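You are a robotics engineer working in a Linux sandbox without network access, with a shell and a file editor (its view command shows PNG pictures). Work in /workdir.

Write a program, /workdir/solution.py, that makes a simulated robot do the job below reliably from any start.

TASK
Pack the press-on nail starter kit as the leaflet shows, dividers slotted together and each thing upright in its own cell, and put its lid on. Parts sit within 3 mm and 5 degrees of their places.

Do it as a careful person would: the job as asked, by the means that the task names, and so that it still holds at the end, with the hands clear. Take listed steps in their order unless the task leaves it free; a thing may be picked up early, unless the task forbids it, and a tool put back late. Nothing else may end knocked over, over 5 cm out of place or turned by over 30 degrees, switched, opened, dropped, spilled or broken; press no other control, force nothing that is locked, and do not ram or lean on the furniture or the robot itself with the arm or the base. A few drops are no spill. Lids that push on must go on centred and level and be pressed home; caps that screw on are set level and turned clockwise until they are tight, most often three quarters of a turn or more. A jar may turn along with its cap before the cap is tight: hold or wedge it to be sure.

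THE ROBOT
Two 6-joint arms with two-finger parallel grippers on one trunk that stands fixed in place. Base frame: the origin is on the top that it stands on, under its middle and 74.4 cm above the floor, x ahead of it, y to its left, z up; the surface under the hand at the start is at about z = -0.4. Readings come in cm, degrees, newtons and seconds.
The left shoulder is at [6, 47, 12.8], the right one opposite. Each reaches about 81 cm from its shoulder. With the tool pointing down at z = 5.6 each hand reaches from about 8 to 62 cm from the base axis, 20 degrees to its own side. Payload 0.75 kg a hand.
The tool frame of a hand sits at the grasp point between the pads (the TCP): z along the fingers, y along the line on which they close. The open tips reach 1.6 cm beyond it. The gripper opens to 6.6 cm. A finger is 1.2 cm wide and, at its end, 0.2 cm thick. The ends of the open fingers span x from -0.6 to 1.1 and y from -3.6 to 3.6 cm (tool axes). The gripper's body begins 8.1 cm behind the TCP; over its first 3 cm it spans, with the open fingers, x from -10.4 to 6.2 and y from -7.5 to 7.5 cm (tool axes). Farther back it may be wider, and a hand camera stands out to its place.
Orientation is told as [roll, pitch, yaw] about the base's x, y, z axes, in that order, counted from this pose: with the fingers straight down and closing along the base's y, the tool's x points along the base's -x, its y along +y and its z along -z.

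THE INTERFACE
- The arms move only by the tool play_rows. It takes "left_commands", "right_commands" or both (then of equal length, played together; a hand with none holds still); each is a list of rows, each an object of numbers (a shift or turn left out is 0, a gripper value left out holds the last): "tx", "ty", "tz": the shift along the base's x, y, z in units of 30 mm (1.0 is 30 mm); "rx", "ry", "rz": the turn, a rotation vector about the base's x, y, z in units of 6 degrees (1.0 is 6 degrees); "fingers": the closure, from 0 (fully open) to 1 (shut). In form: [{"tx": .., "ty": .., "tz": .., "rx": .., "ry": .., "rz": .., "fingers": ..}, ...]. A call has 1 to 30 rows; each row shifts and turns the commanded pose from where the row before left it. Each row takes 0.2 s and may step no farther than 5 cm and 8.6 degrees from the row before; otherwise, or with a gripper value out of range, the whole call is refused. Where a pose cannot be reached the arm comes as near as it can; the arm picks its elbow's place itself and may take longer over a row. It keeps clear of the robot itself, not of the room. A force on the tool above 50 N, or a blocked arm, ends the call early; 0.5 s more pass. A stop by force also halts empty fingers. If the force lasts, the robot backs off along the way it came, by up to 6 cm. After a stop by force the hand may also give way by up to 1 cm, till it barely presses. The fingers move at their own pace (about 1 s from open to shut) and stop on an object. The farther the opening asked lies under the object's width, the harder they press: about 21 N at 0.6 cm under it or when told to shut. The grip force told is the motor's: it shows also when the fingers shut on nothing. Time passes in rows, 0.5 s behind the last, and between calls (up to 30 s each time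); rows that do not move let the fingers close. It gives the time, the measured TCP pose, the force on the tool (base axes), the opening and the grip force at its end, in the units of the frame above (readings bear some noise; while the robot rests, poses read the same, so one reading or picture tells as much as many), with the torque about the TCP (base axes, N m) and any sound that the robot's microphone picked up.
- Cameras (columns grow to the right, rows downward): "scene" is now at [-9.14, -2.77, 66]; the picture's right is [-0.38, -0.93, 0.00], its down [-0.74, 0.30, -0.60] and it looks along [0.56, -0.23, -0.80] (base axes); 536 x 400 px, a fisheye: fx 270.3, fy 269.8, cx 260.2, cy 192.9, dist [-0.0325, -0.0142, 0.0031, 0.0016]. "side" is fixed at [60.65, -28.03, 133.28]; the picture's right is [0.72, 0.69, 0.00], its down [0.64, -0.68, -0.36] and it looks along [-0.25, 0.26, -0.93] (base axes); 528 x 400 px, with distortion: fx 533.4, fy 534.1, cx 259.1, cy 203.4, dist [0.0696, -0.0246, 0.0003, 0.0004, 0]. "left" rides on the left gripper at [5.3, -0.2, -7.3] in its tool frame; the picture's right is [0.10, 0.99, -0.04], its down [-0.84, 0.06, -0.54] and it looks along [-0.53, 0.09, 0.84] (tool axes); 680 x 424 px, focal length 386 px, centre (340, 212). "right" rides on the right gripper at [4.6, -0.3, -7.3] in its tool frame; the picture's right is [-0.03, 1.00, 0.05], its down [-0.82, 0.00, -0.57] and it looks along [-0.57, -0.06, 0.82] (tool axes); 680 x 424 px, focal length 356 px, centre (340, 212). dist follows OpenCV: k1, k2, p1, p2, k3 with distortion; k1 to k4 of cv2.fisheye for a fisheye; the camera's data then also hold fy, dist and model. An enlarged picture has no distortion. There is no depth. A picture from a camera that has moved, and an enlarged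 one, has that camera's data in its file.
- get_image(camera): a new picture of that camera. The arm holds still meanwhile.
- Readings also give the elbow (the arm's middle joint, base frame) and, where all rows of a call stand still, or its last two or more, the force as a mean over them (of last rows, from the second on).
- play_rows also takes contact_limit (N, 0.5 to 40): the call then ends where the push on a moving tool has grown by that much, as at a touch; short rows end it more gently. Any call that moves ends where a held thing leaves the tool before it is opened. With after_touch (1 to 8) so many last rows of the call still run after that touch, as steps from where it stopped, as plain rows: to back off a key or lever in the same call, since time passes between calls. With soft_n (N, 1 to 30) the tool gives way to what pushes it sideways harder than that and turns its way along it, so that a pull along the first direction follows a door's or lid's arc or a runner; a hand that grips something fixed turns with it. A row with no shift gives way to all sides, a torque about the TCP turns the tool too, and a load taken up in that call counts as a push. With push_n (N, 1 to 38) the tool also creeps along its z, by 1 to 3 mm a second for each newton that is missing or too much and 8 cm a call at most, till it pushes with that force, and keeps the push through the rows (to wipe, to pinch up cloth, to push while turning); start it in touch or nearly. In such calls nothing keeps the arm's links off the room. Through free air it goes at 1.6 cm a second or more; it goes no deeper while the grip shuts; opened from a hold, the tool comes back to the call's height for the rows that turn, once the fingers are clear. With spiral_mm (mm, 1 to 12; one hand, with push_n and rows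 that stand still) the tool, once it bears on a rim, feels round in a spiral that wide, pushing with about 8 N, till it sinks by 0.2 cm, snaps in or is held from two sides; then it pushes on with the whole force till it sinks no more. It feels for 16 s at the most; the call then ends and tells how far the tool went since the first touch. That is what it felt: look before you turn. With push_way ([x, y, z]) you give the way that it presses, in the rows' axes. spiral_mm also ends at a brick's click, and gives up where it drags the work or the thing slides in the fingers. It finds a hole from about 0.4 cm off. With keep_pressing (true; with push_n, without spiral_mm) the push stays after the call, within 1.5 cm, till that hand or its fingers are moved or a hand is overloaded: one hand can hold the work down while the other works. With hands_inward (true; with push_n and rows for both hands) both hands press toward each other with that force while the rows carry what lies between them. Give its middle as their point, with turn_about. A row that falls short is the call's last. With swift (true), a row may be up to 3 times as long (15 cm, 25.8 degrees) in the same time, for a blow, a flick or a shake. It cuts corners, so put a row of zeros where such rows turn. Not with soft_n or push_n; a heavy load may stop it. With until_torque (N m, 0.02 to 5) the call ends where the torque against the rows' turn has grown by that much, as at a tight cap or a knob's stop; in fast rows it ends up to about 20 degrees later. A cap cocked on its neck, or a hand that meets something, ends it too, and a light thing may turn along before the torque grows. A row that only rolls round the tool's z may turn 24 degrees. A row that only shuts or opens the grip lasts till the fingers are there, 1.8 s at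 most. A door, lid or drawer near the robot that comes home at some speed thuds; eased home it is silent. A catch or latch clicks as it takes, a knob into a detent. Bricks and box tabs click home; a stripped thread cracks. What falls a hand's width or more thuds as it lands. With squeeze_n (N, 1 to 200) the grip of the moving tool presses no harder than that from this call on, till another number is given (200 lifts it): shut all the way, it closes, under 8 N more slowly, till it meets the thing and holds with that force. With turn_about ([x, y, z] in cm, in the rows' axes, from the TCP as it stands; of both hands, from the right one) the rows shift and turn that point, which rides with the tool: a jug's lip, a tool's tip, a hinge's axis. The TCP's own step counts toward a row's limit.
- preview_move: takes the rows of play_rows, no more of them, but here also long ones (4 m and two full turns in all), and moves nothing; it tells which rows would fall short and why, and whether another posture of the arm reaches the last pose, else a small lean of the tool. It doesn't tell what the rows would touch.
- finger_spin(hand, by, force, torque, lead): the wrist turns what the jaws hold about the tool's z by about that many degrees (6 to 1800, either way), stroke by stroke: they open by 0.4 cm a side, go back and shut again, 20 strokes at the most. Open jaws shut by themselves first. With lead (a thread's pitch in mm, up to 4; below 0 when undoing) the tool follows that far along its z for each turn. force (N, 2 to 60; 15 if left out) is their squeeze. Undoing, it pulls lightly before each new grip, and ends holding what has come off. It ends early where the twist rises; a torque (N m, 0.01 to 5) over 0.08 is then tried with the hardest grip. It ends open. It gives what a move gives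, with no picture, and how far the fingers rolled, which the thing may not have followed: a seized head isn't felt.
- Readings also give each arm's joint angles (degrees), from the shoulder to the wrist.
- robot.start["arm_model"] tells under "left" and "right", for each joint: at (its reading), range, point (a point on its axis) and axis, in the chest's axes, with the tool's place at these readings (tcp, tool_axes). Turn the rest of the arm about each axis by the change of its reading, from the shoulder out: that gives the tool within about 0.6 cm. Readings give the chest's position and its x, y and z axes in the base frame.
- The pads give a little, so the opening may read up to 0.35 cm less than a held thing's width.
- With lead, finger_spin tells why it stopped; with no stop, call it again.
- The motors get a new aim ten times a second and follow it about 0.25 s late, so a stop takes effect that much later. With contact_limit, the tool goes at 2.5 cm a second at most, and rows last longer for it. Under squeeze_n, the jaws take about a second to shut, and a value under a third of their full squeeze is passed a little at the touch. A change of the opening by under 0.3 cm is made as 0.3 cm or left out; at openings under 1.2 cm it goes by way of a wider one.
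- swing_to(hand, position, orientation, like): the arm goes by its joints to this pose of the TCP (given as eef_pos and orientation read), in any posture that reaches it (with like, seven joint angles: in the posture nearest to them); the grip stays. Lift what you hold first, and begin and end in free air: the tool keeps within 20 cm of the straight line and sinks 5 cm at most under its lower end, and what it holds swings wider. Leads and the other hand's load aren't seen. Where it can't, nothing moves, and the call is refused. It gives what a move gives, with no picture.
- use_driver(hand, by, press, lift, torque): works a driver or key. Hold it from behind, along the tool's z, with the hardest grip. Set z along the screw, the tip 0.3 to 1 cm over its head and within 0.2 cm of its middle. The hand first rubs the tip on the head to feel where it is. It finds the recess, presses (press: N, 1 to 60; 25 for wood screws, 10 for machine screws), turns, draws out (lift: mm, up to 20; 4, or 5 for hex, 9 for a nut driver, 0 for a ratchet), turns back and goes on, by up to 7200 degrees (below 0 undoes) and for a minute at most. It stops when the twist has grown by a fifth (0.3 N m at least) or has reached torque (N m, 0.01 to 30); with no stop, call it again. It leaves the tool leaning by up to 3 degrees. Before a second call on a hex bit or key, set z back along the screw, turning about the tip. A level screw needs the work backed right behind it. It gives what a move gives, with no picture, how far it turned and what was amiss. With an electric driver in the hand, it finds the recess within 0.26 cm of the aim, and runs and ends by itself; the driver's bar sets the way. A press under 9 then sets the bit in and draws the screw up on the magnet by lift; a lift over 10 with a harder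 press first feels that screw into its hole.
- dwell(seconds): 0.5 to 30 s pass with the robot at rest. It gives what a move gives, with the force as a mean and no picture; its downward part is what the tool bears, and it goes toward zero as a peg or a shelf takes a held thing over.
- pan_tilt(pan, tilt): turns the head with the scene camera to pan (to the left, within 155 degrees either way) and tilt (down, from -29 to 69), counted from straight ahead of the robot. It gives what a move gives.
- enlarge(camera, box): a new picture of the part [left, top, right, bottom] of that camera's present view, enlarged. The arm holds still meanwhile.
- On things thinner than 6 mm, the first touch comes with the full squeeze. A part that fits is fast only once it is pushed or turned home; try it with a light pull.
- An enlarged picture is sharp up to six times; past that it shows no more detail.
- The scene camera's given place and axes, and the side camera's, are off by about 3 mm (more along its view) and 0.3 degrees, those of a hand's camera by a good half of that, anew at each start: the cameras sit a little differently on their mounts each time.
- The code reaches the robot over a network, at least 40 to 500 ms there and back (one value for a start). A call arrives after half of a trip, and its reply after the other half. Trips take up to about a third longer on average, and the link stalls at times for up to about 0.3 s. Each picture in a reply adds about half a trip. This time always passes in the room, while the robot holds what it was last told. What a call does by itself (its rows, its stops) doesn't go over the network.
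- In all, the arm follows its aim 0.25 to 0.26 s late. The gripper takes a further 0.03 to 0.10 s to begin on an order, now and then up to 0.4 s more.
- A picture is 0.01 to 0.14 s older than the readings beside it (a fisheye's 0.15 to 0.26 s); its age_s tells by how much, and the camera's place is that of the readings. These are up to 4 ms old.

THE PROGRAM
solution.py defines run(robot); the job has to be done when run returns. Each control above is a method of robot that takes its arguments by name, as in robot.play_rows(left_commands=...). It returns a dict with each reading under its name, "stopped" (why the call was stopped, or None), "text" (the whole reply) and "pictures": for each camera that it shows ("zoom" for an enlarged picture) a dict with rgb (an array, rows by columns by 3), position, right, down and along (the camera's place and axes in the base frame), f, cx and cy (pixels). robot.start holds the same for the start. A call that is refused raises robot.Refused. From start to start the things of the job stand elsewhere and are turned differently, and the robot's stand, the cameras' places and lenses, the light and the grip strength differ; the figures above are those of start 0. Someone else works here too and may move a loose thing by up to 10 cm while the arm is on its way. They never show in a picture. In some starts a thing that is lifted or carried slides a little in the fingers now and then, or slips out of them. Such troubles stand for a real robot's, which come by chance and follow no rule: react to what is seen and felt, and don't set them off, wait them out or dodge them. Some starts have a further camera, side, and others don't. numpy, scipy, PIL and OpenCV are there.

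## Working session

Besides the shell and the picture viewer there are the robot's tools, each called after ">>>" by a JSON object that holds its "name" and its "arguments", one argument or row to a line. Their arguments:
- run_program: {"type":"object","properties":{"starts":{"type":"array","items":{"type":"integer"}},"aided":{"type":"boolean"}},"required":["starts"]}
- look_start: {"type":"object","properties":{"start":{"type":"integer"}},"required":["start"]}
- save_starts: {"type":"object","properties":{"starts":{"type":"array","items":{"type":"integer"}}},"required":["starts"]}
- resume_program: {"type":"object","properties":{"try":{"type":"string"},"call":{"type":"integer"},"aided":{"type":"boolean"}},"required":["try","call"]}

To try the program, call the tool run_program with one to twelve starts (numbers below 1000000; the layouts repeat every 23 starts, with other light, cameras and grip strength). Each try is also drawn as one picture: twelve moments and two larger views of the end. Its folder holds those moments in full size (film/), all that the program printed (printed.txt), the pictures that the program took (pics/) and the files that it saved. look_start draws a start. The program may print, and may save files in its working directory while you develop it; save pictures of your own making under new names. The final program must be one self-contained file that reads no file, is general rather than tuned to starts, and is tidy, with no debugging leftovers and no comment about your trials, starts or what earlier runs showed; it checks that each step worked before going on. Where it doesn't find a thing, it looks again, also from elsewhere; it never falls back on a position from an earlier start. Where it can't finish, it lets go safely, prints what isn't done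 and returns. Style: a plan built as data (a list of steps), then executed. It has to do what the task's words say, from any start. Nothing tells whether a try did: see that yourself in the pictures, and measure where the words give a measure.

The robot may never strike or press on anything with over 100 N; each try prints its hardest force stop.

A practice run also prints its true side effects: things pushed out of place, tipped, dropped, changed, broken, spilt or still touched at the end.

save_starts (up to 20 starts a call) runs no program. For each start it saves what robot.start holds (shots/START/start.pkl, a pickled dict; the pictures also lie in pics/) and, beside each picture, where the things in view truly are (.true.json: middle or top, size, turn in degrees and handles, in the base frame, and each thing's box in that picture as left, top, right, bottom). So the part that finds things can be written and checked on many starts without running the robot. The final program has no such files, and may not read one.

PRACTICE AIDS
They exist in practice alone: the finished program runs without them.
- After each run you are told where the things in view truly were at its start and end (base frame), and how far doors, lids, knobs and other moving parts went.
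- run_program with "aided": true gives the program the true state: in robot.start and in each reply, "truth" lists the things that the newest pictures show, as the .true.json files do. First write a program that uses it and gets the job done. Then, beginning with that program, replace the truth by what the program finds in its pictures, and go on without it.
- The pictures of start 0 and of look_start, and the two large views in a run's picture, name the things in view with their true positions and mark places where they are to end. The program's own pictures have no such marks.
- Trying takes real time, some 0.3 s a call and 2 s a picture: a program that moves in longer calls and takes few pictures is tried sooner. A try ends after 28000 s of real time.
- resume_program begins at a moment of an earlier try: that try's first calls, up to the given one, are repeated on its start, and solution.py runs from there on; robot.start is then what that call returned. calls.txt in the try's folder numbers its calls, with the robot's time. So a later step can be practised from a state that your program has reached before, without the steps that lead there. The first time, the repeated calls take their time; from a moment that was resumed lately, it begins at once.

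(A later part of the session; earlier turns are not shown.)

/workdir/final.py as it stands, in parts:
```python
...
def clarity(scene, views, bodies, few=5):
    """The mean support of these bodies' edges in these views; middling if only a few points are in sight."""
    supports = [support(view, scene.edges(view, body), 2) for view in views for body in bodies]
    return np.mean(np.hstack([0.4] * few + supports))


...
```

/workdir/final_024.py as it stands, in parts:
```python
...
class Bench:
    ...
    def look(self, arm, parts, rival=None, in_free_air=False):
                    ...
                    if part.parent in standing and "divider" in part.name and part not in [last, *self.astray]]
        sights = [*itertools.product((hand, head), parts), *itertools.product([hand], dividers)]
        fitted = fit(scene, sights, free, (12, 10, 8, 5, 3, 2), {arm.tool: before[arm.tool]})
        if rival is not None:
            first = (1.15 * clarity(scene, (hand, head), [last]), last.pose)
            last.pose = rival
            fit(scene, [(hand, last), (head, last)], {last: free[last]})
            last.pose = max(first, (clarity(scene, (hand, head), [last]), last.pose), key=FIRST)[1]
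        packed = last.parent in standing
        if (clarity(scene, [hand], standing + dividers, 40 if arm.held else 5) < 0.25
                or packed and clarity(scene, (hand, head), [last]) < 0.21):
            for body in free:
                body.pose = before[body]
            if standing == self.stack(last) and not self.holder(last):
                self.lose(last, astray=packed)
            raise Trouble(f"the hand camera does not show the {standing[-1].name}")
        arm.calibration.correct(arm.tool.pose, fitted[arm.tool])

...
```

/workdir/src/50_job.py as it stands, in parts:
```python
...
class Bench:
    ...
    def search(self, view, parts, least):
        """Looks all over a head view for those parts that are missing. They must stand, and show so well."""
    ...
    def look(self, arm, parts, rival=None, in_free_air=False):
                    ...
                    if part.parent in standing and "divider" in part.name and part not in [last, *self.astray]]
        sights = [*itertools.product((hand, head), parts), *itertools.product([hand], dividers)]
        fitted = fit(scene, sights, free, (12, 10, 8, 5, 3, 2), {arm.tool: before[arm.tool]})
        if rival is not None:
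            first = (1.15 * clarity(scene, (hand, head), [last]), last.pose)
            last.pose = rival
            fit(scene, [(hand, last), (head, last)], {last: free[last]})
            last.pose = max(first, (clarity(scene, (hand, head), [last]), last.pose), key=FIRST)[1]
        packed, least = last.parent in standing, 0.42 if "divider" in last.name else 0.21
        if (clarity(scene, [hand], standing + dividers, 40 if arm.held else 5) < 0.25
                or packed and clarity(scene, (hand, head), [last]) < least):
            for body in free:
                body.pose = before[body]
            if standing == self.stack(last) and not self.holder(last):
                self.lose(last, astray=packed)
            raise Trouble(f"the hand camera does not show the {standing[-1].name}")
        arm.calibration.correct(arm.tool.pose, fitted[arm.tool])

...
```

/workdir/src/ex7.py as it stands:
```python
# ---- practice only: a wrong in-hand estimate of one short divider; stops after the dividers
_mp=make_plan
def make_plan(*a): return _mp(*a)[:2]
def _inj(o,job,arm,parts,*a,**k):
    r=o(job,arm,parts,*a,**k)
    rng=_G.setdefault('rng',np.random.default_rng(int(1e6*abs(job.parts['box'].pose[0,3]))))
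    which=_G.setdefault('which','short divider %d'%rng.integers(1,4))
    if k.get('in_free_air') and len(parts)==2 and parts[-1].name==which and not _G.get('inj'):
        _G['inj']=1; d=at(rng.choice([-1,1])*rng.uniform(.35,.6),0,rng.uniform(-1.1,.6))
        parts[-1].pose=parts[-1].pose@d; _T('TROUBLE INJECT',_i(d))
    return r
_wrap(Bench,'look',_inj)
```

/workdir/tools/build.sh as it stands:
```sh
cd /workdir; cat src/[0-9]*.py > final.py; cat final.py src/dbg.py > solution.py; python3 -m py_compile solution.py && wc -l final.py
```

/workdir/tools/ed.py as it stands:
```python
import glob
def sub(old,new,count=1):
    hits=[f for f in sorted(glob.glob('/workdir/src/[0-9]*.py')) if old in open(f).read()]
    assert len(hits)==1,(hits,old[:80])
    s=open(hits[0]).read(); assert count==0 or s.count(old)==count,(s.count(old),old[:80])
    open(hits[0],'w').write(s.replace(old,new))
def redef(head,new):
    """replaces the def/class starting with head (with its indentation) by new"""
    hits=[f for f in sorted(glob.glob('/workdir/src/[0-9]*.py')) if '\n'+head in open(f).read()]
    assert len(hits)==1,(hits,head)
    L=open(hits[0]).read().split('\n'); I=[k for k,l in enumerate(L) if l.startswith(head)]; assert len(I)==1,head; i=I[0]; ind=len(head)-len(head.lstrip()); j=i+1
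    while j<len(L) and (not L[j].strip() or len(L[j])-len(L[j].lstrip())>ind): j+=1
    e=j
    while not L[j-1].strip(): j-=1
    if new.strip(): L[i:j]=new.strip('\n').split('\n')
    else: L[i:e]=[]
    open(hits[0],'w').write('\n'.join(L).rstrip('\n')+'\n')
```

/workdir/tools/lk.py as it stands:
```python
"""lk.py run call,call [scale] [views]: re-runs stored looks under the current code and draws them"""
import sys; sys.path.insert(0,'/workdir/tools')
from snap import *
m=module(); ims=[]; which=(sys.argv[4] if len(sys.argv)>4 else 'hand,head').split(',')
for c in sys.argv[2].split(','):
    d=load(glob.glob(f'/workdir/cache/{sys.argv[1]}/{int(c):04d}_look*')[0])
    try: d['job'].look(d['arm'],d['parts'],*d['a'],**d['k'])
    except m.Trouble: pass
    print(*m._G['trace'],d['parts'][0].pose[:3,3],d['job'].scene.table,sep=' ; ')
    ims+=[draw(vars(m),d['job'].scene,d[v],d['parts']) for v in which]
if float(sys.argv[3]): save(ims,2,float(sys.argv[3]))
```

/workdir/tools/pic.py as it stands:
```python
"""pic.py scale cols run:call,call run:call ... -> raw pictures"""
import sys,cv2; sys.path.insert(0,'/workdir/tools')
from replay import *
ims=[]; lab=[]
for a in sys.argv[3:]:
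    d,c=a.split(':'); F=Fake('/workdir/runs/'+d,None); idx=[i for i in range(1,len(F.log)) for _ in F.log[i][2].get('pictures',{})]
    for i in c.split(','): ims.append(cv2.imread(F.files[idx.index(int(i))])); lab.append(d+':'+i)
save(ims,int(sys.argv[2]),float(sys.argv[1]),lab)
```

View /workdir/pics/m.png

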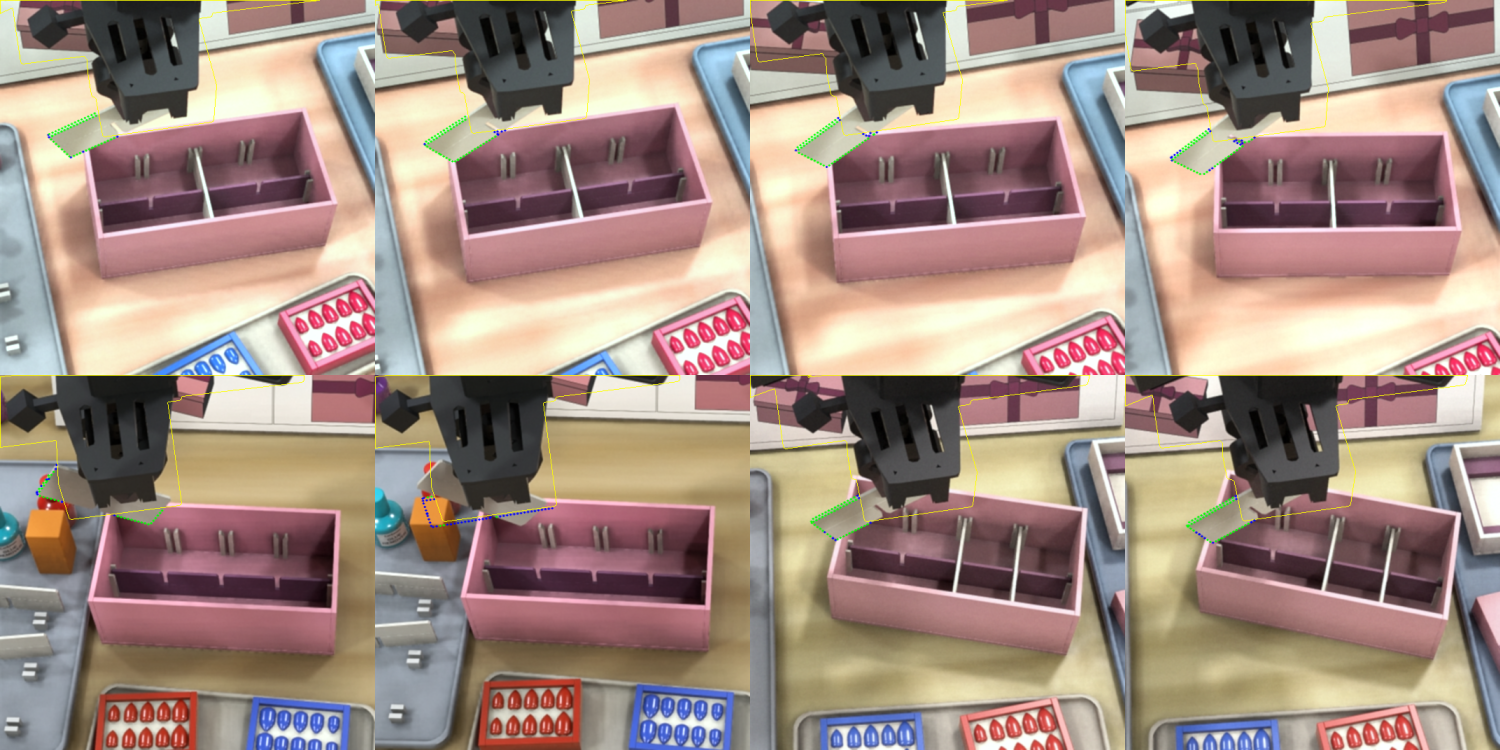

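```bash
cd /workdir && sed -i "s/rng.uniform(.35,.6)/rng.uniform(.5,.7)/" src/ex7.py && sh tools/build.sh && cat src/ex7.py >> solution.py && python3 -m py_compile solution.py
```

```text
2122 final.py
```

>>> {"name": "run_program", "arguments": {
  "starts": [5,7,11,12,13,16],
  "aided": true
}}

```text
start 5: the program ran to its end; ended at 468 s after 344 calls; force stops 0; side effects: none; picture: runs/027_start5/film.png
truly, at the start (base frame, cm): starter kit box middle [28.4, -2.6, 2.5], turned -96.0 degrees; long divider middle [13.5, 17.8, 1.4], turned 92.0 degrees; short divider middle [18.8, 16.4, 1.4], turned 136.0 degrees; upper tier middle [38.2, -27.1, 1.3], turned 96.0 degrees; short divider middle [22.4, 27.4, 1.4], turned -85.0 degrees; short divider middle [23.5, 15.6, 1.4], turned 95.0 degrees; bow lid middle [25.1, -28.3, 1.7], turned -75.0 degrees; mini glue bottle middle [36.7, 13.7, 2.5], turned -85.0 degrees; mini oil bottle middle [28.9, 25.7, 2.5], turned -85.0 degrees; mini buffer block middle [36.1, 21.5, 2.5], turned 166.0 degrees; mini lotion bottle middle [44.1, 22.3, 1.9], turned -118.0 degrees; base coat bottle middle [28.9, 13.2, 2.5], turned -31.0 degrees; top coat bottle middle [28.3, 32.0, 2.5], turned -85.0 degrees; mini remover bottle middle [35.6, 26.3, 2.5], turned -85.0 degrees; glitter vial middle [27.5, 17.6, 2.5], turned -161.0 degrees; nail case middle [15.5, -9.0, 0.7], turned 102.0 degrees
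truly, at the end (base frame, cm): starter kit box middle [31.1, -3.0, 2.5], turned -85.0 degrees; long divider middle [31.2, -3.0, 1.2], turned 95.0 degrees; short divider middle [31.5, -7.5, 1.2], turned -175.0 degrees; upper tier middle [38.2, -27.1, 1.3], turned 96.0 degrees; short divider middle [31.2, -3.0, 1.2], turned -175.0 degrees; short divider middle [30.8, 1.5, 1.2], turned 5.0 degrees; bow lid middle [25.1, -28.3, 1.7], turned -75.0 degrees; mini glue bottle middle [32.2, 16.3, 2.5], turned -84.0 degrees; mini oil bottle middle [28.9, 25.7, 2.5], turned -85.0 degrees; mini buffer block middle [36.1, 21.5, 2.5], turned 166.0 degrees; mini lotion bottle middle [44.1, 22.3, 1.9], turned -118.0 degrees; base coat bottle middle [28.9, 13.2, 2.5], turned -31.0 degrees; top coat bottle middle [28.3, 32.0, 2.5], turned -85.0 degrees; mini remover bottle middle [35.6, 26.3, 2.5], turned -85.0 degrees; glitter vial middle [27.5, 17.6, 2.5], turned -161.0 degrees; nail case middle [15.5, -9.0, 0.7], turned 102.0 degrees
wall 658 cpu 79

start 7: the program ran to its end; ended at 351 s after 261 calls; force stops 0; side effects: none; picture: runs/027_start7/film.png
truly, at the start (base frame, cm): starter kit box middle [34.1, 4.7, 2.4], turned -93.0 degrees; long divider middle [22.9, 27.4, 1.4], turned 87.0 degrees; short divider middle [27.6, 22.7, 1.4], turned 95.0 degrees; upper tier middle [41.4, -20.9, 1.3], turned 84.0 degrees; short divider middle [31.0, 33.8, 1.4], turned -91.0 degrees; short divider middle [32.2, 22.4, 1.4], turned 84.0 degrees; bow lid middle [26.4, -21.4, 1.7], turned 88.0 degrees; mini glue bottle middle [40.8, 19.8, 2.5], turned -90.0 degrees; mini oil bottle middle [36.9, 31.5, 2.5], turned -91.0 degrees; mini buffer block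 middle [36.6, 19.4, 2.5], turned 89.0 degrees; mini lotion bottle middle [43.5, 37.4, 2.5], turned -91.0 degrees; base coat bottle middle [43.2, 30.6, 2.5], turned -67.0 degrees; top coat bottle middle [37.1, 37.5, 2.5], turned -91.0 degrees; mini remover bottle middle [38.2, 23.9, 2.5], turned -56.0 degrees; glitter vial middle [53.1, 27.6, 1.9], turned 72.0 degrees; nail case middle [21.4, 10.7, 0.8], turned 92.0 degrees
truly, at the end (base frame, cm): starter kit box middle [34.6, 4.0, 2.4], turned -92.0 degrees; long divider middle [34.6, 4.0, 1.2], turned 88.0 degrees; short divider middle [34.8, 8.3, 1.2], turned -2.0 degrees; upper tier middle [41.4, -20.9, 1.3], turned 84.0 degrees; short divider middle [34.6, 4.0, 1.2], turned 178.0 degrees; short divider middle [34.5, -0.4, 3.1], turned -4.0 degrees; bow lid middle [26.4, -21.4, 1.7], turned 88.0 degrees; mini glue bottle middle [40.8, 19.8, 2.5], turned -90.0 degrees; mini oil bottle middle [36.8, 31.5, 2.5], turned -91.0 degrees; mini buffer block middle [36.6, 19.4, 2.5], turned 89.0 degrees; mini lotion bottle middle [43.4, 37.4, 2.5], turned -91.0 degrees; base coat bottle middle [43.1, 30.6, 2.5], turned -66.0 degrees; top coat bottle middle [37.0, 37.5, 2.5], turned -91.0 degrees; mini remover bottle middle [38.1, 23.9, 2.5], turned -56.0 degrees; glitter vial middle [53.1, 27.6, 1.9], turned 72.0 degrees; nail case middle [21.4, 10.7, 0.8], turned 92.0 degrees
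wall 496 cpu 60

start 11: the program ran to its end; ended at 416 s after 334 calls; force stops 0; side effects: none; picture: runs/027_start11/film.png
truly, at the start (base frame, cm): starter kit box middle [31.9, -3.1, 2.7], turned -79.0 degrees; long divider middle [15.3, 15.1, 1.6], turned 104.0 degrees; short divider middle [21.0, 13.1, 1.6], turned 104.0 degrees; upper tier middle [44.9, -27.5, 1.7], turned 102.0 degrees; short divider middle [22.1, 23.9, 1.6], turned -76.0 degrees; short divider middle [23.1, 14.7, 1.6], turned 117.0 degrees; bow lid middle [33.9, -29.4, 2.0], turned 102.0 degrees; mini glue bottle middle [37.2, 13.2, 2.7], turned -76.0 degrees; mini oil bottle middle [35.0, 17.9, 2.7], turned -18.0 degrees; mini buffer block middle [29.3, 22.6, 2.7], turned -173.0 degrees; mini lotion bottle middle [33.0, 30.4, 2.7], turned -76.0 degrees; base coat bottle middle [47.8, 26.3, 2.2], turned 140.0 degrees; top coat bottle middle [26.9, 29.0, 2.7], turned -76.0 degrees; mini remover bottle middle [34.9, 24.5, 2.7], turned -38.0 degrees; glitter vial middle [30.9, 13.8, 2.7], turned 131.0 degrees; nail case middle [22.2, -13.7, 1.1], turned 114.0 degrees
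truly, at the end (base frame, cm): starter kit box middle [33.2, -3.9, 2.7], turned -80.0 degrees; long divider middle [33.2, -3.9, 1.5], turned 100.0 degrees; short divider middle [33.2, -3.9, 1.5], turned -170.0 degrees; upper tier middle [44.9, -27.5, 1.7], turned 102.0 degrees; short divider middle [34.0, -8.0, 1.5], turned -170.0 degrees; short divider middle [32.5, 0.3, 1.5], turned -170.0 degrees; bow lid middle [33.9, -29.4, 2.0], turned 102.0 degrees; mini glue bottle middle [37.2, 13.2, 2.7], turned -76.0 degrees; mini oil bottle middle [35.0, 17.9, 2.7], turned -18.0 degrees; mini buffer block middle [29.3, 22.6, 2.7], turned -173.0 degrees; mini lotion bottle middle [33.0, 30.4, 2.7], turned -76.0 degrees; base coat bottle middle [47.8, 26.3, 2.2], turned 140.0 degrees; top coat bottle middle [26.9, 29.0, 2.7], turned -76.0 degrees; mini remover bottle middle [34.9, 24.5, 2.7], turned -38.0 degrees; glitter vial middle [30.9, 13.8, 2.7], turned 131.0 degrees; nail case middle [22.2, -13.7, 1.1], turned 114.0 degrees
wall 622 cpu 77

start 12: the program ran to its end; ended at 524 s after 406 calls; force stops 0; side effects: none; picture: runs/027_start12/film.png
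truly, at the start (base frame, cm): starter kit box middle [34.3, 2.7, 2.6], turned -62.0 degrees; long divider middle [19.0, 24.7, 1.6], turned 101.0 degrees; short divider middle [24.4, 22.6, 1.6], turned -103.0 degrees; upper tier middle [46.4, -23.7, 1.5], turned 104.0 degrees; short divider middle [26.5, 33.3, 1.6], turned -79.0 degrees; short divider middle [27.6, 22.6, 1.6], turned 56.0 degrees; bow lid middle [35.1, -25.6, 1.9], turned 104.0 degrees; mini glue bottle middle [41.3, 21.6, 2.7], turned -79.0 degrees; mini oil bottle middle [52.1, 35.1, 2.1], turned -88.0 degrees; mini buffer block middle [37.3, 25.9, 2.7], turned -91.0 degrees; mini lotion bottle middle [37.9, 39.5, 2.7], turned -79.0 degrees; base coat bottle middle [34.2, 21.2, 2.7], turned -56.0 degrees; top coat bottle middle [31.6, 38.3, 2.7], turned -79.0 degrees; mini remover bottle middle [39.1, 33.5, 2.7], turned -79.0 degrees; glitter vial middle [32.6, 28.0, 2.7], turned 112.0 degrees; nail case middle [22.6, -2.4, 1.0], turned -88.0 degrees
truly, at the end (base frame, cm): starter kit box middle [35.9, 2.1, 2.6], turned -60.0 degrees; long divider middle [35.9, 2.1, 1.4], turned -60.0 degrees; short divider middle [33.7, 5.9, 1.4], turned -150.0 degrees; upper tier middle [46.4, -23.7, 1.5], turned 104.0 degrees; short divider middle [35.9, 2.1, 1.4], turned -149.0 degrees; short divider middle [38.1, -1.7, 1.4], turned 30.0 degrees; bow lid middle [35.1, -25.6, 1.9], turned 104.0 degrees; mini glue bottle middle [41.3, 21.6, 2.7], turned -79.0 degrees; mini oil bottle middle [52.1, 35.1, 2.1], turned -88.0 degrees; mini buffer block middle [37.3, 25.9, 2.7], turned -91.0 degrees; mini lotion bottle middle [37.9, 39.5, 2.7], turned -79.0 degrees; base coat bottle middle [34.1, 21.2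, 2.7], turned -56.0 degrees; top coat bottle middle [31.6, 38.3, 2.7], turned -79.0 degrees; mini remover bottle middle [39.1, 33.5, 2.7], turned -79.0 degrees; glitter vial middle [32.6, 28.0, 2.7], turned 112.0 degrees; nail case middle [22.6, -2.4, 1.0], turned -88.0 degrees
wall 701 cpu 86

start 13: the program ran to its end; ended at 418 s after 301 calls; force stops 0; side effects: none; picture: runs/027_start13/film.png
truly, at the start (base frame, cm): starter kit box middle [38.7, 1.1, 2.8], turned -93.0 degrees; long divider middle [28.7, 25.3, 1.7], turned 81.0 degrees; short divider middle [32.6, 20.2, 1.7], turned 81.0 degrees; upper tier middle [25.7, -25.5, 1.7], turned -89.0 degrees; short divider middle [39.1, 31.2, 1.7], turned -99.0 degrees; short divider middle [37.2, 19.4, 1.7], turned 81.0 degrees; bow lid middle [40.5, -25.3, 2.1], turned -94.0 degrees; mini glue bottle middle [49.6, 14.3, 2.9], turned -99.0 degrees; mini oil bottle middle [42.2, 26.8, 2.9], turned -107.0 degrees; mini buffer block middle [42.0, 15.7, 2.9], turned -70.0 degrees; mini lotion bottle middle [52.6, 33.2, 2.9], turned -99.0 degrees; base coat bottle middle [45.1, 21.7, 2.9], turned 122.0 degrees; top coat bottle middle [45.9, 34.2, 2.9], turned -99.0 degrees; mini remover bottle middle [63.6, 24.0, 2.3], turned -71.0 degrees; glitter vial middle [49.3, 18.9, 2.9], turned -77.0 degrees; nail case middle [25.1, 6.5, 1.1], turned -101.0 degrees
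truly, at the end (base frame, cm): starter kit box middle [39.1, 1.1, 2.8], turned -93.0 degrees; long divider middle [39.1, 1.1, 1.5], turned 87.0 degrees; short divider middle [39.1, 1.1, 1.5], turned -2.0 degrees; upper tier middle [25.7, -25.5, 1.7], turned -89.0 degrees; short divider middle [38.9, -3.4, 1.5], turned -3.0 degrees; short divider middle [39.3, 5.7, 1.5], turned -3.0 degrees; bow lid middle [40.5, -25.3, 2.1], turned -94.0 degrees; mini glue bottle middle [49.6, 14.3, 2.9], turned -99.0 degrees; mini oil bottle middle [42.2, 26.8, 2.9], turned -107.0 degrees; mini buffer block middle [42.0, 15.7, 2.9], turned -70.0 degrees; mini lotion bottle middle [52.6, 33.2, 2.9], turned -99.0 degrees; base coat bottle middle [45.1, 21.7, 2.9], turned 122.0 degrees; top coat bottle middle [46.0, 34.2, 2.9], turned -99.0 degrees; mini remover bottle middle [63.6, 24.0, 2.3], turned -71.0 degrees; glitter vial middle [49.4, 18.9, 2.9], turned -77.0 degrees; nail case middle [25.1, 6.5, 1.1], turned -101.0 degrees
wall 553 cpu 84

start 16: the program ran to its end; ended at 506 s after 299 calls; force stops 0; side effects: none; picture: runs/027_start16/film.png
truly, at the start (base frame, cm): starter kit box middle [38.0, -13.8, 3.2], turned -81.0 degrees; long divider middle [27.8, 12.6, 2.1], turned 82.0 degrees; short divider middle [31.4, 7.0, 2.1], turned 86.0 degrees; upper tier middle [44.3, -38.4, 2.1], turned 91.0 degrees; short divider middle [36.8, 18.1, 2.1], turned -94.0 degrees; short divider middle [35.7, 7.8, 2.1], turned -58.0 degrees; bow lid middle [30.0, -38.2, 2.4], turned 87.0 degrees; mini glue bottle middle [48.2, 2.7, 3.2], turned -94.0 degrees; mini oil bottle middle [58.0, 11.4, 2.6], turned -87.0 degrees; mini buffer block middle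 [43.1, 2.7, 3.2], turned -37.0 degrees; mini lotion bottle middle [49.6, 21.1, 3.2], turned -94.0 degrees; base coat bottle middle [38.9, 8.2, 3.2], turned -127.0 degrees; top coat bottle middle [43.1, 21.6, 3.2], turned -94.0 degrees; mini remover bottle middle [49.1, 14.9, 3.2], turned -94.0 degrees; glitter vial middle [47.8, 8.1, 3.2], turned -47.0 degrees; nail case middle [22.5, -18.9, 1.5], turned 88.0 degrees
truly, at the end (base frame, cm): starter kit box middle [37.9, -13.7, 3.2], turned -80.0 degrees; long divider middle [37.9, -13.7, 1.9], turned -80.0 degrees; short divider middle [38.7, -18.0, 1.9], turned 10.0 degrees; upper tier middle [44.3, -38.4, 2.1], turned 91.0 degrees; short divider middle [38.0, -13.7, 1.9], turned -170.0 degrees; short divider middle [37.2, -9.3, 1.9], turned 10.0 degrees; bow lid middle [30.0, -38.2, 2.4], turned 87.0 degrees; mini glue bottle middle [48.2, 2.7, 3.2], turned -94.0 degrees; mini oil bottle middle [58.0, 11.4, 2.6], turned -87.0 degrees; mini buffer block middle [43.1, 2.7, 3.2], turned -37.0 degrees; mini lotion bottle middle [49.6, 21.1, 3.2], turned -94.0 degrees; base coat bottle middle [38.9, 8.2, 3.2], turned -127.0 degrees; top coat bottle middle [43.1, 21.6, 3.2], turned -94.0 degrees; mini remover bottle middle [49.2, 14.9, 3.2], turned -94.0 degrees; glitter vial middle [47.8, 8.1, 3.2], turned -47.0 degrees; nail case middle [22.5, -18.9, 1.5], turned 88.0 degrees
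wall 640 cpu 94
```

```bash
cd /workdir && for d in runs/027_*; do echo "== $d"; grep -E "TROUBLE|HUNT|CRASH" $d/trace.txt | cut -c1-130;  grep DIV $d/trace.txt | tail -1; done; grep -A60 INJECT runs/027_start7/trace.txt | cut -c1-130; python3 tools/snap.py runs/027_start7
```

```text
== runs/027_start11
147 TROUBLE INJECT [-6 0 -11|0 0 0]
224 TROUBLE the short divider 2 does not go in
334 DIV 64(186) 74(66) 72(61) 69(65)
== runs/027_start12
113 TROUBLE INJECT [-7 0 -10|0 0 0]
213 TROUBLE the short divider 1 does not go in
241 TROUBLE the short divider 1 is not where it was
406 DIV 73(170) 73(61) 71(62) 70(63)
== runs/027_start13
113 TROUBLE INJECT [-5 0 2|0 0 0]
144 TROUBLE the hand camera does not show the short divider 1
162 HUNT sho 4 p50 [38.6, 0.5, 3.6] tilt 34 true [38.8, 1.0, 3.6] 33
301 DIV 51(151) 86(41) 79(54) 87(41)
== runs/027_start16
131 TROUBLE the short divider 1 is not where it was
258 TROUBLE INJECT [5 0 -4|0 0 0]
299 DIV 68(170) 76(50) 75(57) 76(56)
== runs/027_start5
115 TROUBLE INJECT [-7 0 4|0 0 0]
126 TROUBLE the short divider 1 does not go in
152 TROUBLE the short divider 1 does not go in
342 DIV 66(195) 87(45) 72(62) 87(45)
== runs/027_start7
147 TROUBLE INJECT [-5 0 -7|0 0 0]
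261 DIV 63(200) 87(42) 83(42) 73(57)
147 TROUBLE INJECT [-5 0 -7|0 0 0]
152  look  box 68/75 p67 sho 31/38 rel[0 -3 51|-1 -1 -1]T[5 -5 57|1]
163   align 11 [0 -1 2|0 0 0]
166  look  box[-1 2 0|0 0 0] 70/76 p64 sho[0 0 0|0 -2 -2] 46/- rel[0 -3 32|-1 -2 1]T[4 -4 45|20]
169  look  box 68/76 p64 sho 37/49 rel[-1 0 41|0 1 0]T[5 -2 54|18]
173  look  box 66/77 p65 sho[0 0 0|0 -1 -1] 44/64 rel[1 -1 28|0 -2 1]T[5 -2 42|25]
176  look  box 69/75 p65 sho 30/55 rel[1 0 40|0 1 0]T[7 -2 54|23]
182  look  box 72/76 p67 sho 40/80 rel[1 1 28|0 -1 1]T[6 0 42|25]
185  look  box 69/76 p65 sho 31/49 rel[0 -1 40|0 1 0]T[5 -3 55|25]
189  look  box 70/76 p65 sho 42/74 rel[2 -1 25|0 -1 0]T[5 -3 40|28]
193  look  box 66/75 p65 sho 38/- rel[0 -2 18|-1 -1 1]T[2 -4 34|34]
196  look  box 69/74 p64 sho 35/- rel[-1 0 24|0 0 0]T[1 -2 41|33]
200  look  box 65/76 p65 sho 30/- rel[1 0 15|0 -1 0]T[4 -2 32|37]
203  look  box 70/75 p64 sho 20/- rel[-2 2 22|0 0 0]T[1 -1 40|36]
208  look  box 66/74 p64 sho 25/- rel[1 -1 18|-1 0 0]T[3 -3 36|36]
212  look  box[2 1 0|0 0 0] 65/74 p62 sho 26/- rel[-1 0 11|0 0 0]T[2 -2 28|36]
213   letgo
218  look  box[1 2 0|0 0 -1] 72/72 p62 sho 27/86 rel[0 0 0|1 0 -1]T[0 -1 19|32] col[12, 75]
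218 STEP short divider 3
218 pick left 0.13 tilt 0 (27 24 yaw 95 bend 114) (36 8 yaw -2 bend 67)
221  look  sho 91/70 p62  col[17, 88]
226   grip 0.12
229  look  sho 48/50 
232  look  box 65/77 p65 sho 71/81 rel[2 1 73|0 -1 20]T[0 1 73|0]
237  look  box 61/76 p63 sho 67/82 rel[1 0 44|0 0 0]T[0 0 44|1]
241  look  box 56/73 p64 sho 76/75 rel[0 0 23|0 0 0]T[0 0 22|1]
246  look  box 57/76 p64 sho 77/89 rel[0 0 8|0 0 0]T[-1 0 7|1]
247   letgo
252  look  box 51/73 p64 sho 59/75 rel[0 0 0|0 0 0]T[0 0 0|0] col[33, 62]
261 DIV 63(200) 87(42) 83(42) 73(57)
261 STOCK missing [] moved [] sho[0 0 0|1 0 0]p0 sho[0 0 0|1 0 -1]p0 sho[0 0 0|0 0 0]p0
```

```bash
cd /workdir && python3 tools/lk.py 027_start7 218,252 0.9 hand,head; cp pics/m.png pics/m3.png; python3 tools/pic.py 1 2 027_start7:261 027_start13:301; python3 - <<'EOF'
import cv2,numpy as np
a=cv2.imread('/workdir/pics/m3.png'); b=cv2.imread('/workdir/pics/m.png')
w=max(a.shape[1],b.shape[1]); p=lambda x:np.pad(x,((0,0),(0,w-x.shape[1]),(0,0)))
cv2.imwrite('/workdir/pics/m.png',np.vstack([p(a),p(b)]))
EOF
```

```text
218  look  box[1 2 0|0 0 -1] 72/72 p62 sho 27/86 rel[0 0 0|1 0 -1]T[0 -1 19|32] col[12, 75] ; [34.32  3.52 -0.39] ; -0.5
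252  look  box 52/73 p64 sho 59/75 rel[0 0 0|0 0 0]T[0 0 0|0] col[33, 62] ; [34.27  3.54 -0.41] ; -0.5
written
written
```

View /workdir/pics/m.png

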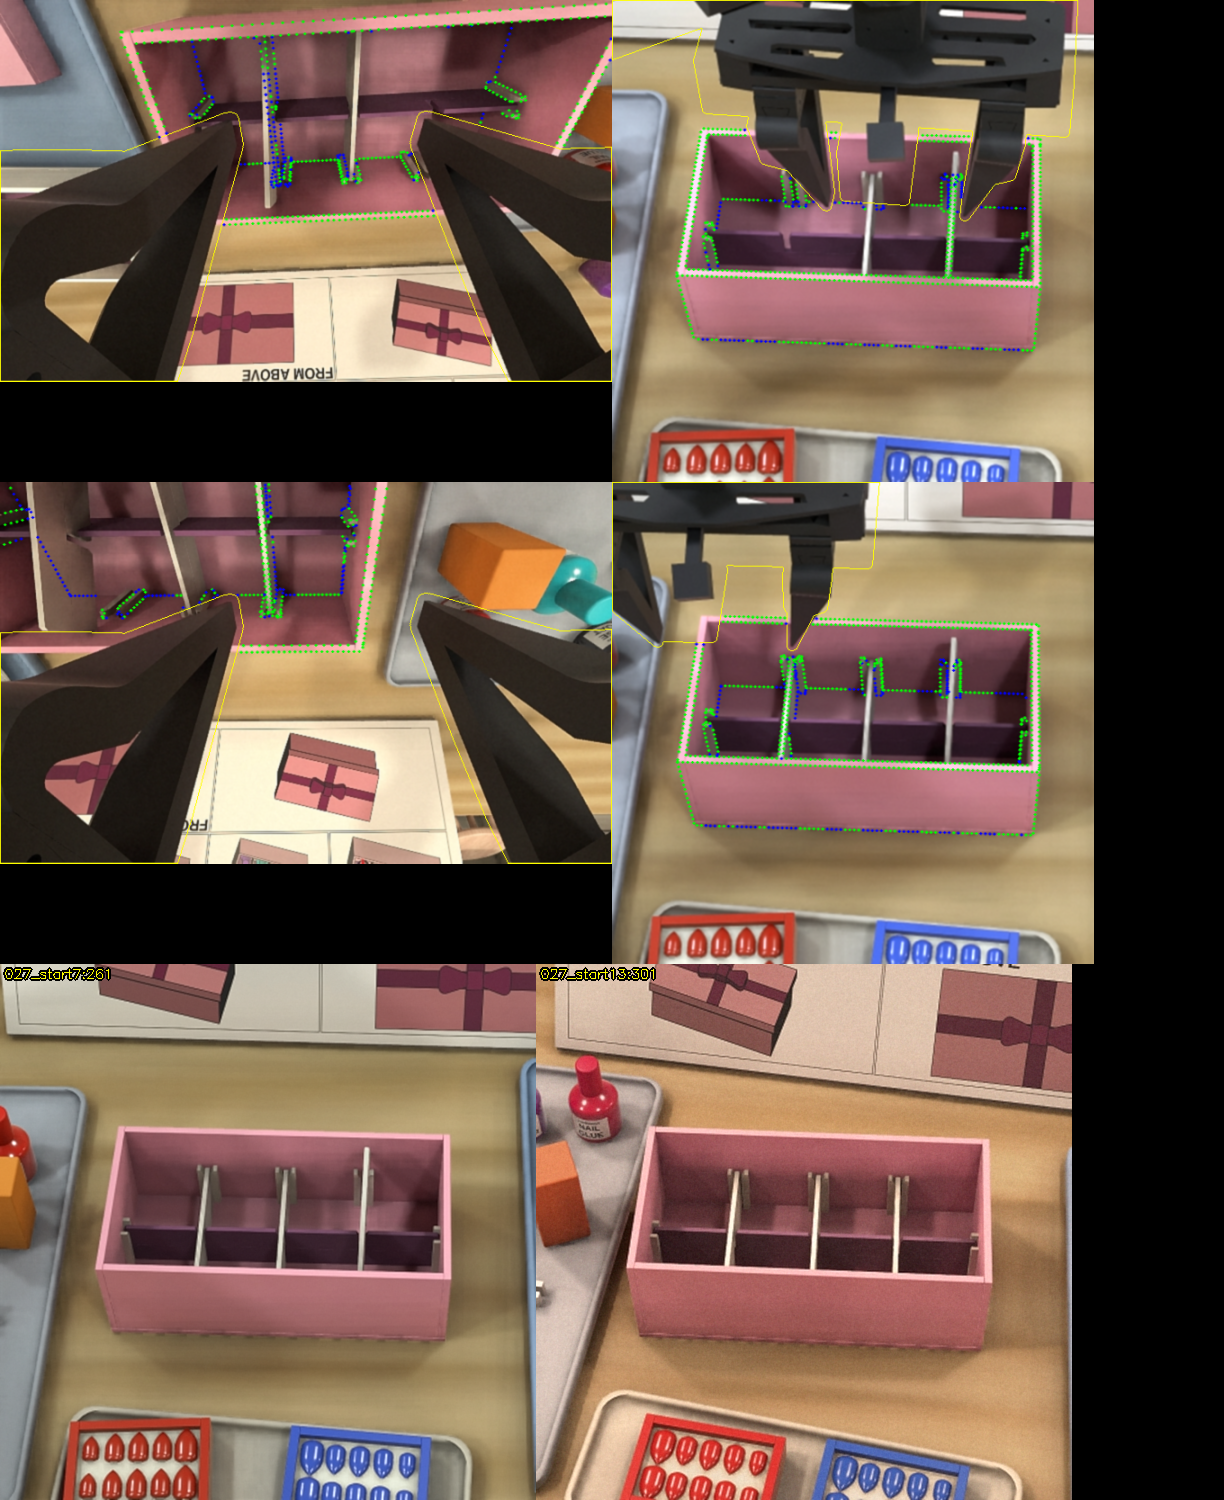

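```bash
cd /workdir && python3 - <<'EOF'
import glob,re
R=[]
for f in sorted(glob.glob('runs/02[1-7]*/trace.txt')):
    for l in open(f):
        m=re.search(r'^(\d+)  look .*box.* (sho|lon)(?:\[[^]]*\])? (\d+|-)/(\d+|-) rel\[([^]]*)\](T\[[^]]*\])? col',l)
        if m: R.append((int(m[3]) if m[3]!='-' else -1,m[2],f.split('/')[1],m[1],m[4],m[5],m[6]))
R.sort(); print(len(R))
for r in R[:14]: print(r)
EOF
cd tools; PYTHONPATH=. python3 - <<'EOF'
from ed import *
sub('''        packed, least = last.parent in standing, 0.42 if "divider" in last.name else 0.21
        if (clarity(scene, [hand], standing + dividers, 40 if arm.held else 5) < 0.25
                or packed and clarity(scene, (hand, head), [last]) < least):
''','''        packed = last.parent in standing
        # The head sees a divider edge on, and so cannot tell whether it is home in its slot.
        slotted = packed and "divider" in last.name and last not in self.astray
        if (clarity(scene, [hand], standing + dividers, 40 if arm.held else 5) < 0.25
                or packed and clarity(scene, (hand, head), [last]) < 0.21
                or slotted and clarity(scene, [hand], [last]) < 0.42):
''')
EOF
```

```text
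236
(26, 'sho', '024_start110', '177', '-', '0 0 0|-1 0 0', None)
(27, 'sho', '027_start7', '218', '86', '0 0 0|1 0 -1', 'T[0 -1 19|32]')
(56, 'lon', '024_start123', '92', '53', '0 0 0|0 0 0', None)
(56, 'lon', '026_start11', '87', '62', '0 0 0|0 0 0', 'T[0 0 1|0]')
(56, 'sho', '022_start106', '183', '68', '0 0 0|0 0 0', None)
(56, 'sho', '025_start3', '231', '90', '0 0 0|0 0 0', 'T[-1 0 0|0]')
(57, 'lon', '024_start114', '89', '75', '0 0 0|0 0 0', None)
(57, 'lon', '027_start11', '89', '56', '0 0 0|0 0 0', 'T[0 1 1|0]')
(57, 'sho', '022_start103', '225', '91', '0 0 0|0 0 0', None)
(57, 'sho', '024_start114', '201', '72', '0 0 0|0 0 0', None)
(57, 'sho', '025_start2', '239', '79', '0 0 0|0 0 0', 'T[1 0 0|0]')
(57, 'sho', '027_start11', '259', '86', '0 85 0|0 0 0', 'T[0 85 1|0]')
(58, 'lon', '027_start13', '91', '65', '0 0 0|0 0 0', 'T[0 0 0|0]')
(58, 'sho', '025_start2', '170', '73', '0 87 0|0 0 0', 'T[0 88 0|0]')
```

```bash
cd /workdir && sh tools/build.sh && python3 tools/lk.py 027_start7 218,252 0; python3 tools/lk.py 024_start110 177 0; tail -3 solution.py | cut -c1-80
```

```text
2125 final.py
218 TROUBLE the hand camera does not show the short divider 2 ; 218  look  box[1 2 0|0 0 -1] 72/71 p62 sho[-8 -298 -4|0 0 -92] 16/54 rel[0 0 0|0 0 0]T[0 -1 19|32] ; [34.31  3.52 -0.38] ; -0.5
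252  look  box 52/73 p64 sho 59/75 rel[0 0 0|0 0 0]T[0 0 0|0] col[33, 62] ; [34.27  3.54 -0.41] ; -0.5
177 TROUBLE the hand camera does not show the short divider 1 ; 177  look  box 52/81 p74 sho[-44 -317 -5|0 0 -88] 19/- rel[0 0 0|0 0 0] ; [31.75 -4.45 -0.46] ; -0.5
        _T('DIV',*['%d(%d)'%(100*clarity(job.scene,[v],[p]),len(job.scene.edges(
    return v
_wrap(Bench,'head_view',_hv)
```

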